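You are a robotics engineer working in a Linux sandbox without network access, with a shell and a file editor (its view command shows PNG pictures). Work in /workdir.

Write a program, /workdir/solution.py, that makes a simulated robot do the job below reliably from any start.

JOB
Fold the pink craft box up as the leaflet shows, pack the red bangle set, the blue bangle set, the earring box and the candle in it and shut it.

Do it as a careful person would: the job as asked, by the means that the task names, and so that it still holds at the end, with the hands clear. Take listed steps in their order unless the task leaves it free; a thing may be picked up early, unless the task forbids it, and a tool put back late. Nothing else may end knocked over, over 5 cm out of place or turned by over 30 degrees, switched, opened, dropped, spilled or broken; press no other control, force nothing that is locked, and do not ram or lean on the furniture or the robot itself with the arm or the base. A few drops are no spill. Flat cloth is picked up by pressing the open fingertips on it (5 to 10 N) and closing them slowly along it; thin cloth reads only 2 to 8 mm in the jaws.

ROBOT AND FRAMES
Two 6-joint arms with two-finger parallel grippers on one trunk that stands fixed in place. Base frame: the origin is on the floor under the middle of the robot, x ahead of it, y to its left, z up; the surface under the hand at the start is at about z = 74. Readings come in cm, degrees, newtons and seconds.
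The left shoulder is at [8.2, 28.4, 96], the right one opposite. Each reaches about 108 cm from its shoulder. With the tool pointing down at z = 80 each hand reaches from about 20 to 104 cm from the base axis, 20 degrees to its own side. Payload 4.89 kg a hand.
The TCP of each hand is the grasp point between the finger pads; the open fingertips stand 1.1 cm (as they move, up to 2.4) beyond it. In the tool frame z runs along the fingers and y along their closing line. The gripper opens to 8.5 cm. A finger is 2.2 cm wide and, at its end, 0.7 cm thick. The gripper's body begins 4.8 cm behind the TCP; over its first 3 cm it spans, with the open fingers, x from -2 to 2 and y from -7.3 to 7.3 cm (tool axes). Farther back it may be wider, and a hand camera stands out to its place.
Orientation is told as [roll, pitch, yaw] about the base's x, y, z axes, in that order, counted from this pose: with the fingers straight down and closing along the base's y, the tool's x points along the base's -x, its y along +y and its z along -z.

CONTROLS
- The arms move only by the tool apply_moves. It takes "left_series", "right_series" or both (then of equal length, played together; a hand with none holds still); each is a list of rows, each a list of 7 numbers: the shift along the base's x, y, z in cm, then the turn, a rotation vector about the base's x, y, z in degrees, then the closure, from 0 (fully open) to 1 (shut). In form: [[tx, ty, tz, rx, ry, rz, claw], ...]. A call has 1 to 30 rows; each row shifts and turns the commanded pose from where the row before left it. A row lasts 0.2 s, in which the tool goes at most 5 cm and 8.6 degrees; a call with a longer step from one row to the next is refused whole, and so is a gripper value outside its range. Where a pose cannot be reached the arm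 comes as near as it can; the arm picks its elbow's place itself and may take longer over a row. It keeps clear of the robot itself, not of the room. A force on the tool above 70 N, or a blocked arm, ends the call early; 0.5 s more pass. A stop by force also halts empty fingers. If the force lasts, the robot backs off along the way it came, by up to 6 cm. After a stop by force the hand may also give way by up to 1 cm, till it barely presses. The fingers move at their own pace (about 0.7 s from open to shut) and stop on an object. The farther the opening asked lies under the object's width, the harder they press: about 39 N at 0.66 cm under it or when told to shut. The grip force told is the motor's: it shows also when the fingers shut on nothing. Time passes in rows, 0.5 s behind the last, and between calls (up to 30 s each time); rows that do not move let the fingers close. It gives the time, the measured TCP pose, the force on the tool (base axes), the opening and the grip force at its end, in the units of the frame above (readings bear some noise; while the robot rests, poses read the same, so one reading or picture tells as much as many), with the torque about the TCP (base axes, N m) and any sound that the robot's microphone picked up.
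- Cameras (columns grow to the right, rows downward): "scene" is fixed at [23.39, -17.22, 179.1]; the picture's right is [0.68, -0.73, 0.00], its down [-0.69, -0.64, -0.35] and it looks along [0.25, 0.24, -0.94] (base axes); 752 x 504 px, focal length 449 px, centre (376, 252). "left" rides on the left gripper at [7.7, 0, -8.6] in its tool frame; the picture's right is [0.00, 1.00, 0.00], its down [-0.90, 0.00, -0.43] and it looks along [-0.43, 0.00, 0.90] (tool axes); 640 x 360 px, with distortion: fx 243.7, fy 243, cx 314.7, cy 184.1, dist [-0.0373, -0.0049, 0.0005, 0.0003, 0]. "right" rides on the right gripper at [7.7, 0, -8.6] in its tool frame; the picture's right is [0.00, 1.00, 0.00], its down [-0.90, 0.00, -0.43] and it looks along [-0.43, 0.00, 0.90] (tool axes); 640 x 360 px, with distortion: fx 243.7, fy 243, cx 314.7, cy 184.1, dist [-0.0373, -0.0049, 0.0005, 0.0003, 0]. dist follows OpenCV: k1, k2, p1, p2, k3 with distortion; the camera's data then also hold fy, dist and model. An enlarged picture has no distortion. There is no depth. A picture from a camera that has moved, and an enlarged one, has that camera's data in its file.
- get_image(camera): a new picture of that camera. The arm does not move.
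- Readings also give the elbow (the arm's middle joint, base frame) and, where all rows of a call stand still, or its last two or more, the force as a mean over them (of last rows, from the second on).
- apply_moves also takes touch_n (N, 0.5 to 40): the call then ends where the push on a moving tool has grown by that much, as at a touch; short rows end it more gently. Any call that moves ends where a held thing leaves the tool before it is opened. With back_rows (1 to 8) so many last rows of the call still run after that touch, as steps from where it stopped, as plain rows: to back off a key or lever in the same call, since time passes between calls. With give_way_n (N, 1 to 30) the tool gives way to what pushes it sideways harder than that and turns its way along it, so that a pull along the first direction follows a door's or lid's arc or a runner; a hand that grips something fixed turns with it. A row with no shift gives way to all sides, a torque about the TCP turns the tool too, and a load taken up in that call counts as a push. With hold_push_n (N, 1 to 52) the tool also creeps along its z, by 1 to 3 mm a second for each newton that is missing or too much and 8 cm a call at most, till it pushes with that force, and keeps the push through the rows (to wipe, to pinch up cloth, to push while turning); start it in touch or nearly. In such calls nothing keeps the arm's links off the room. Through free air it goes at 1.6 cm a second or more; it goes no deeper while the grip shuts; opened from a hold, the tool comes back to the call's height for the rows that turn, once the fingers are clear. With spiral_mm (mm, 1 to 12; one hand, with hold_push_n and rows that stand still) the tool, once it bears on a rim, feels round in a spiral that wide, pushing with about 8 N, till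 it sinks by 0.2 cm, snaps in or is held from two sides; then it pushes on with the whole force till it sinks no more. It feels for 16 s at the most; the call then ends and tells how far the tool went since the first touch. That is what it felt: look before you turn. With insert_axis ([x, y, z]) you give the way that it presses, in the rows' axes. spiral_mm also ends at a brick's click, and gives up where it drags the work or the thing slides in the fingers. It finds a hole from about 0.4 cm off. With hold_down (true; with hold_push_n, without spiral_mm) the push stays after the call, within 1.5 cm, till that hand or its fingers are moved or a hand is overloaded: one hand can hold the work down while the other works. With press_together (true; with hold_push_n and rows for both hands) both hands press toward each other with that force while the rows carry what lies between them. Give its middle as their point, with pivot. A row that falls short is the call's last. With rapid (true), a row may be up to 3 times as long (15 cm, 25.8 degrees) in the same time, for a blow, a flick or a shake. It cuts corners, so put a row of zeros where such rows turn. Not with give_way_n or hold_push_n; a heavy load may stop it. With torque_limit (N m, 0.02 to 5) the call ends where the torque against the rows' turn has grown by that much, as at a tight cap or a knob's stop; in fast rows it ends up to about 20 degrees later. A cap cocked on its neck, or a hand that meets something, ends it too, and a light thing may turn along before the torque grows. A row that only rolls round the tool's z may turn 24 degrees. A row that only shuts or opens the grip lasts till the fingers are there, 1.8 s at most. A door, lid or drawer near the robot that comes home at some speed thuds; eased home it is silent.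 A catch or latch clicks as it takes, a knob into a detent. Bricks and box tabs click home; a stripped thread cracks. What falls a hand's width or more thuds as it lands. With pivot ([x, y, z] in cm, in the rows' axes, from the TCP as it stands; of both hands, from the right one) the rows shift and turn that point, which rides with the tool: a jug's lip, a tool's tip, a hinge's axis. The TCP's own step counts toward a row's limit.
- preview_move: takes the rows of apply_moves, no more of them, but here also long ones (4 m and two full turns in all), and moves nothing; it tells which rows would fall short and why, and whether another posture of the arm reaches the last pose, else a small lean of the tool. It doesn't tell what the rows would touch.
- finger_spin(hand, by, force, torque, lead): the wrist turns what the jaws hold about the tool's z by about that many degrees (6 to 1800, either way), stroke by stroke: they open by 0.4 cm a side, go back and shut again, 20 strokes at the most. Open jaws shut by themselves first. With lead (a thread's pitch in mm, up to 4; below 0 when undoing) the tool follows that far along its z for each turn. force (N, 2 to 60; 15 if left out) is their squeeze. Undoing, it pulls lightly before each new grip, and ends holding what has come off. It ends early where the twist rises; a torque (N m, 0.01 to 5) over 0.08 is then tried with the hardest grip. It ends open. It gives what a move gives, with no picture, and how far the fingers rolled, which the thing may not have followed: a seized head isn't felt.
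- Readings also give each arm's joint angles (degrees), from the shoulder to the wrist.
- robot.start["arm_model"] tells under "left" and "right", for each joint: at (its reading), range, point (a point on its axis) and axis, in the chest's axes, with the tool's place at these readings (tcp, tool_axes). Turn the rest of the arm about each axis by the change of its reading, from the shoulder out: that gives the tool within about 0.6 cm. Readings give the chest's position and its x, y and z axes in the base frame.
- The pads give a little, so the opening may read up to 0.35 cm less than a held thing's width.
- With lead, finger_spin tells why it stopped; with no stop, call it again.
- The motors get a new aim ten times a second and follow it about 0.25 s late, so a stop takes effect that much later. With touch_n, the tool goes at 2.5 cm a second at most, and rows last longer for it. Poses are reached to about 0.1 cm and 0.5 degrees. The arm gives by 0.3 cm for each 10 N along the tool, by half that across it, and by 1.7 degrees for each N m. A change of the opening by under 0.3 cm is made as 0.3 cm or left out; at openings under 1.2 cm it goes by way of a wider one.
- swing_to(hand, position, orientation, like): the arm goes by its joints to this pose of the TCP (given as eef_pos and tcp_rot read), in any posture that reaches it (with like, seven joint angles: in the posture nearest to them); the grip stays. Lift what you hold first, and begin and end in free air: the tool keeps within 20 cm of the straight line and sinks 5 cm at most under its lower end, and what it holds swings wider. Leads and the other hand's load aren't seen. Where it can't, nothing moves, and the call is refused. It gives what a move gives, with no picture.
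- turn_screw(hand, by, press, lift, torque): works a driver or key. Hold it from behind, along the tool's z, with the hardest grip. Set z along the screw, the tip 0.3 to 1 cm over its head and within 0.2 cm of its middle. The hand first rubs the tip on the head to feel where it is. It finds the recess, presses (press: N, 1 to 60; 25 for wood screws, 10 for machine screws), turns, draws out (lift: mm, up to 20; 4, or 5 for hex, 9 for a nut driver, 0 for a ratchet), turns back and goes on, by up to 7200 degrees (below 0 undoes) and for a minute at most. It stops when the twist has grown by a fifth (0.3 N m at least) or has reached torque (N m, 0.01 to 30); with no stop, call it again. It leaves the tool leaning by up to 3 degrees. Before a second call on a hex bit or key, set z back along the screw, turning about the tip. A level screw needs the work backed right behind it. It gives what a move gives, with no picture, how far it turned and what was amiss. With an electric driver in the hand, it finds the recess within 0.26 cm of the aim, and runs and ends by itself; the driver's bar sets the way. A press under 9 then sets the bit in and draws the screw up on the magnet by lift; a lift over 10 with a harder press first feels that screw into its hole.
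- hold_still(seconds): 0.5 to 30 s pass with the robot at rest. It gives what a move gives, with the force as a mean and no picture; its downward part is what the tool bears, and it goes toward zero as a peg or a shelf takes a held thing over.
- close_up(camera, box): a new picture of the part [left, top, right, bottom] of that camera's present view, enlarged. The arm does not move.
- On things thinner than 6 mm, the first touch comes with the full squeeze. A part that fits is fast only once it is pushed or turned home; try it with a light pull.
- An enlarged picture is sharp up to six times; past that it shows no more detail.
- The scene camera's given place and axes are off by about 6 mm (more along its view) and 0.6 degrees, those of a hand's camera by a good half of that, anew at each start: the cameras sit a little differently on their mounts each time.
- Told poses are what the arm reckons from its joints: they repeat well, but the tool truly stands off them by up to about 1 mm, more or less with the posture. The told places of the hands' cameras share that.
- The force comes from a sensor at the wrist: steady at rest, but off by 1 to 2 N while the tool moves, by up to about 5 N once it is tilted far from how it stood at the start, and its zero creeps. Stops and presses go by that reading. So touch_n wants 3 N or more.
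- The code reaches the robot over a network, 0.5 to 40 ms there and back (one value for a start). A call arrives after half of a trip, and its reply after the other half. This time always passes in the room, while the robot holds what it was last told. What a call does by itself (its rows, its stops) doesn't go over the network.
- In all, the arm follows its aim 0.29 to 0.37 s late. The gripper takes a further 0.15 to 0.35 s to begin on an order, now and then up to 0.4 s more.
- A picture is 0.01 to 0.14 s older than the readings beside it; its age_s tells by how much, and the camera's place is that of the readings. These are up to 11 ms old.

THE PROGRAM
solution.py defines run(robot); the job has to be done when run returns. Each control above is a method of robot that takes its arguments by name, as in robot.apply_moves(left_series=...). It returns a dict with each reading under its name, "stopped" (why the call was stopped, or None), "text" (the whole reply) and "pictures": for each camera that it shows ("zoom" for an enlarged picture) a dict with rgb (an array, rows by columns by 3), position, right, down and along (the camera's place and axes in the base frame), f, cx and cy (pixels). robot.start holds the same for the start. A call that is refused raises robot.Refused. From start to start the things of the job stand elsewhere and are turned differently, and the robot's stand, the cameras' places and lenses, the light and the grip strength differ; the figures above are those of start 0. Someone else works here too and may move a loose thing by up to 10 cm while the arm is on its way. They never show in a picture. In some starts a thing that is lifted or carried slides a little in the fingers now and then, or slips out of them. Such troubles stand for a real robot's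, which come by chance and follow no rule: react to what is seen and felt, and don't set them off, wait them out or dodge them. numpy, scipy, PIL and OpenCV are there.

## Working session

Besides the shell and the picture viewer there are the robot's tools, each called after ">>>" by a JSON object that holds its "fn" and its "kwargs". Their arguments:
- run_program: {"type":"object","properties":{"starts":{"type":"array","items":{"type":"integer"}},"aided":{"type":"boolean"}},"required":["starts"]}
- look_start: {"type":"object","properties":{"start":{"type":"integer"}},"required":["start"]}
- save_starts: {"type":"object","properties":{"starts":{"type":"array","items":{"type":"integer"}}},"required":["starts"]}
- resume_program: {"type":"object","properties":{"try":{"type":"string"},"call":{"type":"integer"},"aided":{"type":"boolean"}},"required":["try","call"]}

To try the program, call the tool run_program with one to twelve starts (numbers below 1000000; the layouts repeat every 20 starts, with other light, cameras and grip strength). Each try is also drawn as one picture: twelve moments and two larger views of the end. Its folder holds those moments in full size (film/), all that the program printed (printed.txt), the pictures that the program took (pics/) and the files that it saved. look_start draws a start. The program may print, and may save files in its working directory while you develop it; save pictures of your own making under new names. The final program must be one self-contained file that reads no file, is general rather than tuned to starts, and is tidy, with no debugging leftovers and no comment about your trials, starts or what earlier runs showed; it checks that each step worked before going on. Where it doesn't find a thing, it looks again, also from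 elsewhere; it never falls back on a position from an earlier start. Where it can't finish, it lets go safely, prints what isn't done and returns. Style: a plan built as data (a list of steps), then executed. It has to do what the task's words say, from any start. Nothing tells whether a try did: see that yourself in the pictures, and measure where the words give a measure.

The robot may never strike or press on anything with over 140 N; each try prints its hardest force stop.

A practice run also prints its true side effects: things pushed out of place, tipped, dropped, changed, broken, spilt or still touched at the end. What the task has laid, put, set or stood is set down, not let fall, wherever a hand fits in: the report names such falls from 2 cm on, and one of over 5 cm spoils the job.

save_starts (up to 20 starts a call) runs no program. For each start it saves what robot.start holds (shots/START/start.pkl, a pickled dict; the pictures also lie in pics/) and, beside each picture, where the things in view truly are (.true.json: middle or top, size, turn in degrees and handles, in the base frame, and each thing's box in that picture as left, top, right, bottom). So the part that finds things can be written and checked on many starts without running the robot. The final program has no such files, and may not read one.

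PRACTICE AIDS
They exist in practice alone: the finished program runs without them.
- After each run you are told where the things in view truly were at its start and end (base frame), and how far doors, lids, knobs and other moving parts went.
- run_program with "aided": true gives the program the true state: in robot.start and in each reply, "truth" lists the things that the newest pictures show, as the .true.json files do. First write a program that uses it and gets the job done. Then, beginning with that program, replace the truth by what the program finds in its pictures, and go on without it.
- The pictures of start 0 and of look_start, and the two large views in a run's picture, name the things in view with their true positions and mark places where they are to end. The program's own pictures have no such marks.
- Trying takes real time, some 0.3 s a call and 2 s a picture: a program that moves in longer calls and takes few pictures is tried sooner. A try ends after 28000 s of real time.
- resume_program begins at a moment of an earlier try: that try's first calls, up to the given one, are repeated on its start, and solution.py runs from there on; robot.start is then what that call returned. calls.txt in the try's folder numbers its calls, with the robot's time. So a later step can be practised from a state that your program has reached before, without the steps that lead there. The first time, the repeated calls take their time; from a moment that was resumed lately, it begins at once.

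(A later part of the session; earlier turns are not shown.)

>>> {"fn": "resume_program", "kwargs": {"try": "049_start41", "call": 98, "aided": true}}

```text
start 41: the program ran to its end; ended at 358 s after 135 calls; force stops 0; side effects: none; picture: runs/053_start41/film.png
truly, at the start (base frame, cm): pink craft box middle [52.0, -4.5, 74.1], turned -52.0 degrees; bangle set middle [34.7, 10.6, 74.9], turned -149.0 degrees; pink craft box inside top [52.1, -4.4, 74.3], turned -52.0 degrees; bangle set middle [74.4, -8.1, 74.9], turned -34.0 degrees; earring box middle [47.0, 18.8, 74.9], turned 150.0 degrees; candle middle [67.8, -16.0, 74.9], turned 177.0 degrees; craft box leaflet middle [84.8, 28.2, 87.3], turned -45.0 degrees; pink craft box left lid wing middle [60.7, 14.4, 74.1], turned to 0.0 degrees (shut 90.0, open 0.0); pink craft box lid flap middle [73.0, 12.1, 74.1], turned to 0.0 degrees (shut 90.0, open 0.0); pink craft box right front ear middle [50.9, -18.7, 74.1], turned to -0.0 degrees (shut 90.0, open 0.0); pink craft box left back ear middle [52.9, 9.4, 74.1], turned to 0.0 degrees (shut 90.0, open 0.0); pink craft box lid middle [66.3, 6.8, 74.1], turned to -0.0 degrees (shut 90.0, open 0.0); pink craft box inner wall middle [40.6, -13.6, 74.1], turned to -0.0 degrees (shut 90.0, open 0.0); pink craft box wall top middle [42.6, -12.0, 74.1], turned to -0.0 degrees (shut 90.0, open 0.0); pink craft box right side middle [58.5, -12.7, 74.1], turned to 0.0 degrees (shut 90.0, open 0.0); pink craft box front wall middle [44.6, -10.4, 74.1], turned to -0.0 degrees (shut 90.0, open 0.0)
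truly, at the end (base frame, cm): pink craft box middle [51.7, -5.0, 74.1], turned -51.0 degrees; bangle set middle [34.7, 10.6, 74.9], turned -149.0 degrees; pink craft box inside top [51.9, -4.9, 74.3], turned -51.0 degrees; bangle set middle [74.4, -8.1, 74.9], turned -34.0 degrees; earring box middle [47.0, 18.8, 74.9], turned 150.0 degrees; candle middle [67.8, -16.0, 74.9], turned 177.0 degrees; pink craft box left back ear middle [53.7, 5.0, 77.0], turned to 68.9 degrees (shut 90.0, open 0.0); pink craft box right back ear middle [61.9, -5.3, 77.0], turned to 67.9 degrees (shut 90.0, open 0.0); pink craft box back wall middle [59.1, 0.9, 74.2], turned to 0.0 degrees (shut 90.0, open 0.0); pink craft box inner wall middle [43.6, -11.4, 79.7], turned to 62.3 degrees (shut 90.0, open 0.0); pink craft box wall top middle [43.2, -11.7, 77.3], turned to 4.8 degrees (shut 90.0, open 0.0); pink craft box left side middle [46.2, 1.9, 76.3], turned to 73.3 degrees (shut 90.0, open 0.0); pink craft box right side middle [57.3, -11.9, 76.3], turned to 71.2 degrees (shut 90.0, open 0.0); pink craft box lid middle [66.1, 6.5, 74.2], turned to -0.0 degrees (shut 90.0, open 0.0); pink craft box right front ear middle [50.0, -14.3, 77.2], turned to 83.1 degrees (shut 90.0, open 0.0); pink craft box front wall middle [44.8, -10.5, 75.6], turned to 40.2 degrees (shut 90.0, open 0.0)
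truly, parts that move: pink craft box left lid wing turns from 90 (shut) to 0 (open) degrees: 0 at the start, 0 to 0 on the way, 0 at the end; pink craft box lid flap turns from 90 (shut) to 0 (open) degrees: 0 at the start, 0 to 0 on the way, 0 at the end; pink craft box right front ear turns from 90 (shut) to 0 (open) degrees: -0 at the start, -0 to 90.2 on the way, 83.1 at the end; pink craft box left back ear turns from 90 (shut) to 0 (open) degrees: 0 at the start, 0 to 88.6 on the way, 68.9 at the end; pink craft box lid turns from 90 (shut) to 0 (open) degrees: -0 at the start, -0.1 to -0 on the way, -0 at the end; pink craft box inner wall turns from 90 (shut) to 0 (open) degrees: -0 at the start, -0.1 to 139 on the way, 62.3 at the end; pink craft box wall top turns from 90 (shut) to 0 (open) degrees: -0 at the start, -0.4 to 28.3 on the way, 4.8 at the end; pink craft box right side turns from 90 (shut) to 0 (open) degrees: 0 at the start, 0 to 92 on the way, 71.2 at the end
roll the inner wall over and lock its tabs: the inner wall does not come down
roll the inner wall over and lock its tabs: the inner wall does not come down
roll the inner wall over and lock its tabs: the inner wall does not come down
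roll the inner wall over and lock its tabs: the card is not held down
roll the inner wall over and lock its tabs: the card is not held down
Not done: roll the inner wall over and lock its tabs
```

```bash
cd /workdir && grep -v gift runs/053_start41/log.txt | cut -c1-160 | sed -n '11,62p'
```

```text
[110 206s]    mv r 3 [-13.51   0.02   2.01] F [-8.23 -2.03  0.1 ] w 6.2 4.4
[111 207s]    mv r 2 [-13.37   0.03   1.98] F [-11.25  -1.81   0.6 ] w 6.28 5.7
[112 208s]    mv r 2 [-13.67   0.06   2.59] F [-11.01  -2.     0.  ] w 6.28 5.5
[113 208s]       truth {'iw': 3, 'wt': 3, 'fw': 1} [ -0.1   -0.08 -74.06] [-16.54   0.06   0.6 ]
[114 210s]    mv r 2 [-13.37   0.09   3.33] F [-13.81  -1.83   1.7 ] w 6.36 7.5
[115 210s]       truth {'iw': 8, 'wt': 8, 'fw': 1} [ -0.02  -0.07 -74.06] [-16.25   0.09   1.37]
[116 211s]    mv r 2 [-13.04   0.06   3.93] F [-15.14  -1.41   3.1 ] w 6.4 8.2
[117 211s]       truth {'iw': 13, 'wt': 13, 'fw': 0} [  0.01  -0.09 -74.06] [-15.92   0.06   1.99]
[118 212s]    mv r 2 [-12.69   0.08   4.47] F [-15.05  -1.62   5.1 ] w 6.44 8.7
[119 212s]       truth {'iw': 19, 'wt': 15, 'fw': 0} [  0.04  -0.09 -74.06] [-15.58   0.08   2.55]
[120 213s]    mv r 2 [-12.15   0.08   5.1 ] F [-13.81  -0.05   7.8 ] w 6.44 9.4
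[121 213s]       truth {'iw': 32, 'wt': 14, 'fw': 0} [  0.06  -0.1  -74.06] [-15.03   0.08   3.18]
[122 214s]    mv r 2 [-11.48   0.07   5.69] F [-10.82   0.02   9.7 ] w 6.4 7.5
[123 214s]       truth {'iw': 47, 'wt': 11, 'fw': 0} [  0.06  -0.1  -74.06] [-14.37   0.07   3.75]
[124 216s]    mv r 2 [-10.83   0.08   5.98] F [-8.73  0.4  10.7 ] w 6.36 6.3
[125 216s]       truth {'iw': 60, 'wt': 8, 'fw': 0} [  0.06  -0.1  -74.06] [-13.71   0.08   4.03]
[126 217s]    mv r 2 [-10.05   0.06   6.13] F [-5.02  0.91 10.4 ] w 6.24 4.0
[127 217s]       truth {'iw': 76, 'fw': 0, 'wt': 6} [  0.06  -0.1  -74.06] [-12.92   0.06   4.13]
[128 218s]    mv r 4 [-11.36   0.05   7.43] F [ 0.25 -0.33 -0.6 ] w 6.0 0.2
[129 218s]       truth {'iw': 36, 'wt': 0, 'fw': 0} [  0.06  -0.1  -74.06] [-14.2    0.05   5.34]
[130 223s]    mv r 20 [-12.16   0.05   5.07] F [-1.98 -0.73  0.9 ] w 1.64 1.0
[131 224s]    mv r 3 [-12.24   0.05   5.  ] F [-6.38 -1.46  1.1 ] w 0.32 16.5
[132 230s]    mv r 22 [-9.91  0.04  9.01] F [-3.02  0.22  4.1 ] w 0.32 16.1
[133 232s]    mv r 3 [-9.9  -0.    9.04] F [0.2  0.09 0.1 ] w 3.8 0.0
[134 233s]    mv r 3 [-9.83  0.05 13.92] F [ 0.09 -0.2  -0.8 ] w 3.8 0.1
[135 234s]    mv l 4 [5.52 0.03 9.94] F [-0.54 -0.85 -0.2 ] w 0.0 17.0
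[138 234s]  look ['fw'] [52.59 -4.44 38.24] err [ 0.1  -0.15 -0.13] fw=39/42 wt=10/0 iw=29/35 ls=70/70 lfe=84/84 lbe=89/89 rs=66/68 rfe=83/83 rbe=83/87
[138 234s] STEP 7 roll the inner wall over and lock its tabs real 95
[138 234s]  plan r [-16.75  -3.28  12.16 -15.   -10.    90.     5.2 ] l [  7.05   0.    10.54   8.     0.   180.     8.52] 0.1s
[139 241s]    mv r 26 [-16.68  -3.19  12.13] F [ 0.22 -0.69 -0.7 ] w 5.28 0.0
[140 243s]    mv l 6 [ 7.13  0.01 10.57] F [-0.72  0.06  0.2 ] w 8.48 0.1
[143 243s]  look [] [52.71 -4.53 38.08] err [ 0.05 -0.01  0.07] fw=42/42 wt=8/0 iw=27/35 ls=70/70 lfe=84 lbe=89/89 rs=69/68 rfe=84/83 rbe=87/87
[144 245s]    mv l 6 [ 7.   -0.06  5.84] F [-0.39  0.31  4.1 ] w 8.6 0.9
[145 247s]    mv l 6 [ 6.98 -0.08  4.4 ] F [-0.18 -0.88  7.2 ] w 8.8 0.1
[146 249s]    mv l 6 [ 7.06 -0.06  4.05] F [-0.67  2.55 16.6 ] w 8.8 0.1
[147 250s]    mv r 4 [-16.84  -3.22   7.53] F [ 0.36 -1.17 -0.8 ] w 5.28 0.0
[148 253s]    mv r 11 [-7.83 -3.13  6.91] F [-1.82 -2.   -0.2 ] w 5.32 0.2
[149 255s]    mv r 8 [-6.38 -3.35  5.79] F [ 0.18 -2.04  3.  ] w 3.8 1.2
[150 258s] STOP stopped in row 9 (right hand): the held thing left the tool; the commanded pose is now the measured one
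[150 258s]    mv r 10 [-6.07 -3.37  4.49] F [ 1.55 -0.45  1.  ] w 2.4 3.9
[151 259s]    mv r 3 [-6.09 -3.37  4.46] F [5.78 1.7  4.1 ] w 2.36 4.3
[152 261s]    mv r 7 [-6.57 -3.35  4.52] F [3.27 0.61 1.8 ] w 2.0 16.0
[153 263s]    mv r 7 [-6.85 -3.38  4.51] F [1.45 0.39 4.8 ] w 1.6 15.2
[154 270s]    mv r 29 [-16.71  -3.2   12.14] F [ 0.12 -0.98 -1.6 ] w 5.2 0.1
[154 270s] TROUBLE the inner wall does not come down
[155 271s]    mv l 3 [6.99 0.02 9.16] F [-0.4  -0.19 -0.3 ] w 8.48 0.0
[156 272s]    mv r 2 [-16.72  -3.17  15.09] F [ 0.2  -1.04 -0.6 ] w 5.2 0.1
[159 272s]  look ['fw', 'ls', 'rs'] [52.57 -4.72 38.06] err [ 0.06 -0.02  0.08] fw=39/40 wt=19/7 iw=50/62 ls=74/74 lfe=85 lbe=85/85 rs=74/73 rfe=84/83 rbe=83/83
[161 272s] STEP 7 roll the inner wall over and lock its tabs real 162
[161 272s]  plan r [-15.37  -3.28  12.16 -15.   -10.    90.     5.2 ] l [  7.05   0.    10.54   8.     0.   180.     8.52] 0.2s
[162 275s]    mv r 2 [-15.39  -3.33  12.18] F [ 0.01 -1.28 -0.6 ] w 5.2 0.1
[163 276s]    mv l 2 [ 7.04 -0.   10.51] F [-0.61 -0.29 -0.2 ] w 8.52 0.1
```

```bash
cd /workdir && for r in runs/04[89]_start*; do echo -n "${r#runs/} shut:"; grep -o 'w 0.0 [0-9.]*' $r/log.txt | awk '{print $3}' | sort -n | awk '{a[NR]=$1}END{printf a[int(NR/2)]}'; echo -n " gift:"; grep -o 'w 5.[45][0-9]* [1-9][0-9]\.[0-9]*' $r/log.txt | awk '{print $3}' | sort -n | awk '{a[NR]=$1}END{printf a[int(NR/2)]}'; echo -n "  "; awk '/STEP 7/{f=1} f&&/ look/{print $0; exit}' $r/log.txt | grep -o 'wt=\S* iw=\S*' | tr '\n' ' '; awk '/STEP 7/{f=1} /STEP 8/{exit} f&&/ mv . (8|10|7|[1-3]) /{if($NF>0.9&&$(NF-1)>0.5&&$(NF-1)<4.2&&n<4){printf "| %s %s %s", $(NF-1), $NF, ""; n++}}' $r/log.txt; echo; done
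```

```text
048_start23 shut:28.9 gift:38.7  wt=8/3 iw=26/32 | 3.92 5.4 | 2.68 22.1 | 2.28 31.0 | 1.0 27.4 
048_start25 shut:25.2 gift:32.4  wt=7/7 iw=25/27 | 2.32 3.1 | 1.32 31.4 | 0.92 22.5 
048_start28 shut:14.6 gift:  wt=8/30 iw=25/4 | 3.81 1.5 | 2.32 2.4 | 1.19 20.6 | 0.92 12.0 
048_start31 shut:19.1 gift:23.7  wt=8/21 iw=25/14 | 2.29 2.0 | 1.15 16.7 | 0.96 13.7 
048_start32 shut:34.4 gift:44.4  wt=7/6 iw=25/28 | 2.25 3.7 | 1.41 32.4 | 0.92 44.6 | 0.92 15.5 
048_start33 shut:18.2 gift:24.7  wt=8/30 iw=25/5 | 3.89 1.4 | 2.4 4.7 | 2.4 4.7 | 2.33 20.9 
048_start34 shut:27.9 gift:35.5  wt=8/8 iw=26/26 | 3.77 1.1 | 2.2 2.0 | 1.32 33.0 | 0.92 21.6 
048_start35 shut:23.3 gift:28.7  wt=8/8 iw=25/26 | 2.21 3.8 | 2.21 3.5 | 1.56 19.8 | 1.03 17.0 
048_start36 shut:28.1 gift:35.5  wt=7/8 iw=25/26 | 2.21 2.3 | 1.32 28.2 | 0.91 21.5 
048_start37 shut:25.8 gift:34.5  wt=9/3 iw=26/31 | 3.76 1.4 | 2.41 4.0 | 1.68 22.0 | 1.04 32.0 
048_start38 shut:23.5 gift:29.6  wt=8/6 iw=26/28 | 2.2 1.4 | 1.48 29.3 | 1.04 18.7 
048_start39 shut:31.7 gift:  wt=7/6 iw=25/28 | 2.31 2.4 | 2.24 2.4 | 1.33 35.9 | 0.91 35.0 
049_start40 shut:23.3 gift:29.8  wt=9/5 iw=26/30 | 2.26 4.0 | 1.72 19.7 | 1.09 27.7 
049_start41 shut:16.8 gift:20.7  wt=8/31 iw=25/4 | 3.8 1.3 | 2.32 2.6 | 2.28 2.1 | 2.2 17.1 
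049_start42 shut:30.4 gift:39.1  wt=9/4 iw=26/31 | 2.28 2.9 | 1.41 39.2 | 0.91 25.5 
049_start43 shut:33.3 gift:42.8  wt=8/6 iw=25/28 | 2.17 6.7 | 2.17 7.0 | 1.47 27.1 | 0.91 31.0 
049_start44 shut:22.8 gift:28.5  wt=8/6 iw=26/29 | 2.25 5.0 | 1.68 20.0 | 1.08 29.0 
049_start46 shut:20.1 gift:24.5  wt=8/6 iw=26/28 | 2.25 3.0 | 1.52 24.7 | 1.0 14.8 
049_start47 shut:24.0 gift:29.7  wt=8/6 iw=25/28 | 3.88 3.4 | 2.49 10.0 | 1.27 19.6 | 0.97 18.1 
049_start48 shut:18.1 gift:22.8  wt=8/11 iw=25/23 | 2.28 2.2 | 1.16 23.0 | 0.92 13.1 
049_start50 shut:24.3 gift:  wt=8/5 iw=26/29 | 2.44 5.0 | 1.56 19.7 | 0.92 19.2 
049_start54 shut:21.3 gift:  wt=9/6 iw=27/29 | 3.84 1.1 | 2.3 3.0 | 1.73 20.9 | 1.12 28.5 
049_start56 shut:27.1 gift:33.5  wt=8/29 iw=25/6 | 2.07 1.3 | 1.15 22.6 | 0.93 28.4 
049_start58 shut:34.7 gift:43.7  wt=8/7 iw=25/27 | 4.03 10.4 | 1.65 13.3 | 1.12 43.7 | 0.91 26.3 
```

```bash
cd /workdir && grep -v gift runs/053_start41/log.txt | cut -c1-160 | sed -n '62,110p'; ls dev; ls runs/053_start41/film | head -20
```

```text
[163 276s]    mv l 2 [ 7.04 -0.   10.51] F [-0.61 -0.29 -0.2 ] w 8.52 0.1
[166 276s]  look [] [52.56 -4.74 38.16] err [ 0.09 -0.01 -0.03] fw=39/40 wt=19/7 iw=50/62 ls=74/74 lfe=84 lbe=85/85 rs=73/73 rfe=85/83 rbe=82/83
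[167 278s]    mv l 6 [ 7.12 -0.07  5.88] F [-0.4  -0.19  4.2 ] w 8.56 0.9
[168 280s]    mv l 6 [ 7.1  -0.05  4.47] F [-0.19 -1.38  6.5 ] w 8.8 0.0
[169 282s]    mv l 6 [ 7.14 -0.11  4.24] F [-0.54  0.93 16.3 ] w 8.8 0.1
[170 283s]    mv r 4 [-15.45  -3.22   7.51] F [ 0.43 -1.23 -0.3 ] w 5.2 0.0
[171 286s]    mv r 9 [-7.76 -3.14  6.92] F [-1.   -1.76 -1.  ] w 5.24 0.3
[172 288s]    mv r 8 [-6.41 -3.35  5.99] F [-3.98 -0.69  6.4 ] w 4.6 14.0
[173 291s]    mv r 10 [-5.98 -3.37  4.55] F [5.64 1.67 4.6 ] w 4.56 21.1
[174 293s]    mv r 7 [-6.42 -3.45  4.58] F [7.18 1.86 0.8 ] w 4.56 20.6
[175 295s]    mv r 7 [-6.76 -3.43  4.71] F [-0.43 -0.55  8.5 ] w 4.56 20.6
[176 301s]    mv r 28 [-15.37  -3.23  12.22] F [-0.1  -0.94 -1.1 ] w 5.24 0.1
[176 301s] TROUBLE the inner wall does not come down
[177 302s]    mv l 3 [7.06 0.02 9.11] F [-0.88  0.18  0.3 ] w 8.48 0.0
[178 303s]    mv r 2 [-15.37  -3.24  15.15] F [-0.04 -0.86 -1.2 ] w 5.24 0.1
[181 303s]  look ['fw', 'ls', 'rs'] [52.29 -5.09 38.05] err [ 0.03 -0.04  0.08] fw=37/40 wt=50/6 iw=45/62 ls=73/74 lfe=84 lbe=80/79 rs=73/73 rfe=85/83 rbe=76/77
[183 303s] STEP 7 roll the inner wall over and lock its tabs real 216
[183 303s]  plan r [-15.37  -3.28  12.16 -15.   -10.    90.     5.2 ] l [  7.22   0.    10.5   18.     0.   180.     8.52] 0.1s
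[184 306s]    mv r 2 [-15.37  -3.29  12.2 ] F [-0.41 -1.33 -0.2 ] w 5.24 0.1
[185 308s]    mv l 3 [ 7.26 -0.04 10.57] F [-0.87 -0.46  0.  ] w 8.48 0.0
[188 308s]  look [] [52.24 -5.05 38.1 ] err [ 0.05 -0.1   0.03] fw=38/40 wt=42/6 iw=39/62 ls=74/74 lfe=84 lbe=79/79 rs=72/73 rfe=84/83 rbe=75/77
[189 310s]    mv l 6 [ 7.26 -0.07  5.8 ] F [-0.59 -0.43  4.5 ] w 8.64 0.7
[190 312s]    mv l 6 [ 7.29 -0.06  4.51] F [-0.28  1.11  8.  ] w 8.84 0.0
[191 313s]    mv l 6 [ 7.37 -0.09  4.34] F [ 0.68  0.87 16.4 ] w 8.84 0.0
[192 315s]    mv r 4 [-15.52  -3.19   7.16] F [ 0.15 -1.26 -0.2 ] w 5.24 0.0
[193 317s]    mv r 9 [-7.78 -3.11  6.86] F [-0.73 -2.22 -1.6 ] w 5.24 0.1
[194 320s]    mv r 8 [-6.37 -3.24  5.97] F [-3.93  0.66  6.6 ] w 4.68 15.9
[195 322s]    mv r 10 [-6.01 -3.31  4.48] F [3.6 2.  2.3] w 4.56 20.8
[196 324s]    mv r 7 [-6.39 -3.35  4.51] F [6.62 1.8  1.1 ] w 4.56 21.0
[197 326s]    mv r 7 [-6.79 -3.34  4.49] F [-0.62  0.99  3.6 ] w 4.56 20.5
[198 333s]    mv r 29 [-15.4   -3.18  12.14] F [-0.08 -1.08 -1.1 ] w 5.2 0.1
[198 333s] TROUBLE the inner wall does not come down
[199 334s]    mv l 3 [7.15 0.03 9.36] F [-1.08  0.08  0.2 ] w 8.48 0.1
[200 335s]    mv r 2 [-15.34  -3.19  15.12] F [-0.04 -0.86 -1.7 ] w 5.2 0.1
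[203 335s]  look ['fw', 'ls', 'rs'] [51.71 -4.93 38.58] err [-0.02 -0.    0.02] fw=35/40 wt=39/5 iw=37/62 ls=73/74 lfe=83 lbe=73/73 rs=71/70 rfe=83/83 rbe=67/68
[205 335s] STEP 7 roll the inner wall over and lock its tabs real 270
[205 335s]  plan r [-15.37  -3.28  12.16 -15.   -10.    90.     5.2 ] l [  7.05   0.    10.54   8.     0.   180.     8.52] 0.2s
[206 338s]    mv r 2 [-15.34  -3.27  12.17] F [-0.15 -1.16 -0.4 ] w 5.2 0.0
[207 339s]    mv l 3 [ 7.03 -0.03 10.53] F [-0.95  0.25  0.3 ] w 8.48 0.1
[210 339s]  look [] [51.64 -4.96 38.61] err [ 0.05 -0.03 -0.01] fw=37/40 wt=35/5 iw=33/62 ls=74/74 lfe=81 lbe=73/73 rs=71/70 rfe=85/83 rbe=67/68
[211 341s]    mv l 6 [ 7.09 -0.02  5.68] F [-1.31  0.28  0.5 ] w 8.48 0.1
[212 343s]    mv l 6 [ 7.07 -0.01  2.3 ] F [-0.86  0.05  0.7 ] w 8.52 0.2
[212 343s] TROUBLE the card is not held down
[213 345s]    mv l 4 [ 7.03  0.03 10.03] F [-1.52  0.19  0.4 ] w 8.48 0.0
[214 346s]    mv r 2 [-15.3   -3.31  15.17] F [-0.05 -0.86 -1.1 ] w 5.2 0.1
[217 346s]  look ['fw', 'ls', 'rs'] [51.66 -4.92 38.53] err [ 0.02 -0.04  0.07] fw=36/40 wt=35/5 iw=35/62 ls=74/74 lfe=85 lbe=69/69 rs=71/70 rfe=84/83 rbe=67/68
[219 346s] STEP 7 roll the inner wall over and lock its tabs real 290
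[219 346s]  plan r [-15.37  -4.    12.19 -15.     0.    90.     5.2 ] l [  7.22   0.    10.5   18.     0.   180.     8.52] 0.2s
[220 349s]    mv r 3 [-15.36  -4.    12.22] F [ 0.16 -1.41 -0.2 ] w 5.2 0.1
dbg.py
e1.py
e10.py
e11.py
e12.py
e13.py
e14.py
e15.py
e2.py
e3.py
e4.py
e5.py
e6.py
e7.py
e8.py
e9.py
ed.py
fake.py
fk.sh
holds.py
hook.py
jumps.py
lib.py
mk.py
mk.sh
mont.py
p.sh
pm.py
rect.py
regift.py
replay.py
sum.sh
t_arm.py
t_cal.py
t_col.py
t_gift.py
t_rect.py
t_see.py
top.py
x1.py
x2.py
xlib.py
00_185s.png
01_186s.png
02_196s.png
03_223s.png
04_235s.png
05_249s.png
06_263s.png
07_278s.png
08_295s.png
09_333s.png
10_351s.png
11_358s.png
```

```bash
cd /workdir && ls && wc -l src/*.py && cat src/a_base.py src/b_box.py
```

```text
dev
geo.py
pics
rect.py
runs
shots
solution.py
src
src_v1
src_v2
src_v3
src_v4
start0
summ.py
   73 src/a_base.py
  154 src/b_box.py
   96 src/c_arm.py
  212 src/d_see.py
   97 src/e_gift.py
  120 src/f_move.py
  255 src/g_job.py
  464 src/h_fold.py
  178 src/i_pack.py
   95 src/j_plan.py
 1744 total
"""Fold the pink mailer box, pack the four gifts in it and shut it.

Lengths are in cm, angles in degrees. The box frame has its origin on the table under the
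middle of the box's floor, u towards the lid, v to the left and z up.
"""
import re
from collections import namedtuple
from contextlib import suppress
from itertools import product

import cv2
import numpy as np
from scipy.optimize import least_squares
from scipy.spatial.transform import Rotation

U, V, Z = np.eye(3)
HANDS = ("left", "right")
SIDE = {"left": 1, "right": -1}
OTHER = {"left": "right", "right": "left"}
TABLE_GUESS = 74.0


class Trouble(Exception):
    """A step did not work out."""


class NoRoom(Trouble):
    """The hands have no room for a step."""


class OutOfReach(Trouble):
    """An arm stopped short of a pose."""


def vec(*values):
    return np.array(values, float)


def norm(v):
    return np.linalg.norm(v, axis=-1)


def unit(v):
    return v / norm(v)[..., None]


def sin(angle):
    return np.sin(np.radians(angle))


def cos(angle):
    return np.cos(np.radians(angle))


def wrap(angle):
    return (angle + 180) % 360 - 180


def turn(rotvec):
    return Rotation.from_rotvec(rotvec, degrees=True).as_matrix()


def steps(first, last, step):
    """Evenly spaced values from first to last, at most step apart."""
    return np.linspace(first, last, int(np.ceil(abs(last - first) / step - 1e-9)) + 1)


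def arc(hinge, out, radius, angle, off=0.0):
    """Point on a panel that lay along `out` and is raised by `angle`; `off` its outer face."""
    along, normal = cos(angle) * out + sin(angle) * Z, sin(angle) * out - cos(angle) * Z
    return hinge + radius * along + off * normal


# ----------------------------------------------------------------------------- the box
# The blank is a tree of flat panels. Each is given by its parent, a point on its crease,
# the way it points from there when flat, and its outline on the flat blank. The floor's angle
# tells how far the box is tipped over its back crease.

CARD = 0.3
Panel = namedtuple("Panel", "parent hinge out outline length normals offsets pink")


def make_panel(parent, hinge, out, outline, creases=(0,)):
    """`creases` numbers the sides of the outline that are folds rather than cut edges."""
    outline = np.array(outline, float)
    sides = np.roll(outline, -1, 0) - outline
    normals = unit(np.stack([sides[:, 1], -sides[:, 0], 0 * sides[:, 0]], 1))
    normals *= np.sign(((outline - outline.mean(0)) * normals[:, :2]).sum(1))[:, None]
    offsets = (normals[:, :2] * outline).sum(1)
    pink = [k in creases for k in range(len(outline))] + [True, True]
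    hinge = vec(*hinge, CARD / 2)
    return Panel(parent, hinge, out, outline, ((outline - hinge[:2]) @ out[:2]).max(),
                 np.vstack([normals, Z, -Z]), np.r_[offsets, CARD, 0], np.array(pink))


def strip(u0, u1, half0, half1=None):
    half1 = half1 or half0
    return [(u0, half0), (u0, -half0), (u1, -half1), (u1, half1)]


def make_blank():
    panels = {
        "floor": make_panel(None, (7.17, 0), -U, strip(-7.17, 7.17, 8.15), (0, 1, 2, 3)),
        "front wall": make_panel("floor", (-7.17, 0), -U, strip(-7.17, -11.72, 8.3), (0, 2)),
        "wall top": make_panel("front wall", (-11.72, 0), -U, strip(-11.72, -12.35, 7.9), (0, 2)),
        "inner wall": make_panel("wall top", (-12.35, 0), -U, strip(-12.35, -16.7, 7.9, 7.6)),
        "back wall": make_panel("floor", (7.17, 0), U, strip(7.17, 11.66, 8.15), (0, 2)),
        "lid": make_panel("back wall", (11.66, 0), U, strip(11.66, 24.95, 7.7), (0, 1, 2, 3)),
        "flap": make_panel("lid", (24.95, 0), U, strip(24.95, 28.75, 7.3, 6.1))}
    for name, s in SIDE.items():
        def mirror(*points):
            return [(u, s * v) for u, v in points]
        side = name + " side"
        panels[side] = make_panel("floor", (0, s * 8.15), s * V, mirror(
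            (-6.85, 8.15), (6.85, 8.15), (6.85, 12.7), (-6.85, 12.7)), (0, 1, 3))
        panels[name + " front ear"] = make_panel(side, (-6.85, s * 8.15), -U, mirror(
            (-6.85, 12.45), (-6.85, 8.45), (-12.65, 8.45), (-12.65, 11.45), (-10.8, 12.45)))
        panels[name + " back ear"] = make_panel(side, (6.85, s * 8.15), U, mirror(
            (6.85, 12.45), (6.85, 8.45), (12.1, 8.45), (12.1, 11.45), (10.2, 12.45)))
        panels[name + " wing"] = make_panel("lid", (18.3, s * 7.7), s * V, mirror(
            (24.3, 7.7), (12.3, 7.7), (12.7, 8.8), (13.5, 9.7), (14.7, 10.6), (16.4, 11.45), (23, 11.45)))
    return panels


PANELS = make_blank()


def outline_points(spacing):
    """Points along all edges of both faces of each panel, with the edges' directions."""
    found = {}
    for name, panel in PANELS.items():
        rows = []
        for a, b, out in zip(panel.outline, np.roll(panel.outline, -1, 0), panel.normals):
            count = int(norm(b - a) / spacing)
            rows += [(*(a + (b - a) * (k + 0.5) / count), z, *out) for k in range(count) for z in (0, CARD)
                     if count < 5 or 0 < k < count - 1]
        rows = np.array(rows)
        on_tab = (rows[:, 0] < -16.6) & (abs(abs(rows[:, 1]) - 4.5) < 2)
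        found[name] = rows[~on_tab]
    return found


def face_points(spacing):
    """Points spread over the middle plane of each panel."""
    found = {}
    for name, panel in PANELS.items():
        low, high = panel.outline.min(0) + 0.3, panel.outline.max(0) - 0.3
        grid = vec(*product(steps(low[0], high[0], spacing), steps(low[1], high[1], spacing), [CARD / 2]))
        found[name] = grid[(grid @ panel.normals.T < panel.offsets).all(1)]
    return found


EDGE_POINTS, FACE_POINTS = outline_points(0.6), face_points(1.5)


class Box:
    """Where the box stands and how far each crease is folded."""

    def __init__(self, x, y, heading, table, angles=None):
        self.x, self.y, self.heading, self.table = x, y, heading, table
        self.angles = dict(angles or dict.fromkeys(PANELS, 0.0))

    def but(self, angles=(), shift=(0, 0, 0, 0)):
        return Box(*(vec(self.x, self.y, self.heading, self.table) + shift), {**self.angles, **dict(angles)})

    @property
    def origin(self):
        return vec(self.x, self.y, self.table)

    @property
    def axes(self):
        return turn(self.heading * Z)

    def to_base(self, points):
        return np.asarray(points, float) @ self.axes.T + self.origin

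    def from_base(self, points):
        return (points - self.origin) @ self.axes

    def poses(self, ways):
        """Hand poses given in the box frame, in the base frame."""
        poses = np.array(ways, float).reshape(-1, 7)
        poses[:, :3] = self.to_base(poses[:, :3])
        poses[:, 3:5] = poses[:, 3:5] @ self.axes[:2, :2].T
        poses[:, 5] += self.heading
        return poses

    def frames(self):
        """For each panel, the turn and shift that take it from the flat blank to its place."""
        folds = turn([np.cross(p.out, Z) * self.angles[name] for name, p in PANELS.items()])
        frames = {None: (self.axes, self.origin)}
        for fold, (name, panel) in zip(folds, PANELS.items()):
            axes, shift = frames[panel.parent]
            frames[name] = axes @ fold, shift + axes @ (panel.hinge - fold @ panel.hinge)
        del frames[None]
        return frames

    def place(self, points):
        return np.vstack([points[name][:, :3] @ axes.T + shift for name, (axes, shift) in self.frames().items()])

    def balls(self):
        """Small balls on the parts of the box that stand up."""
        points = self.place(FACE_POINTS)
        points = points[points[:, 2] > self.table + 1]
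        return np.c_[points, np.full(len(points), 0.4)]

    def cast(self, eye, rays, names=PANELS):
        """For each ray, how far off it meets the card (or inf), and whether that is pink there."""
        depth, pink = np.full(len(rays), np.inf), np.zeros(len(rays), bool)
        frames = self.frames()
        for name in names:
            (axes, shift), panel = frames[name], PANELS[name]
            normals = panel.normals @ axes.T
            slope = normals @ rays.T + 1e-12
            reach = (panel.offsets - normals @ (eye - shift))[:, None] / slope
            entry = np.where(slope < 0, reach, 0)
            near = entry.max(0)
            hit = (near < np.where(slope > 0, reach, np.inf).min(0)) & (near < depth) & (near > 0)
            depth[hit], pink[hit] = near[hit], panel.pink[entry[:, hit].argmax(0)]
        return depth, pink


def carried_by(name):
    """The panel and all that hang on it."""
    return [name] + [n for child, p in PANELS.items() if p.parent == name for n in carried_by(child)]
```

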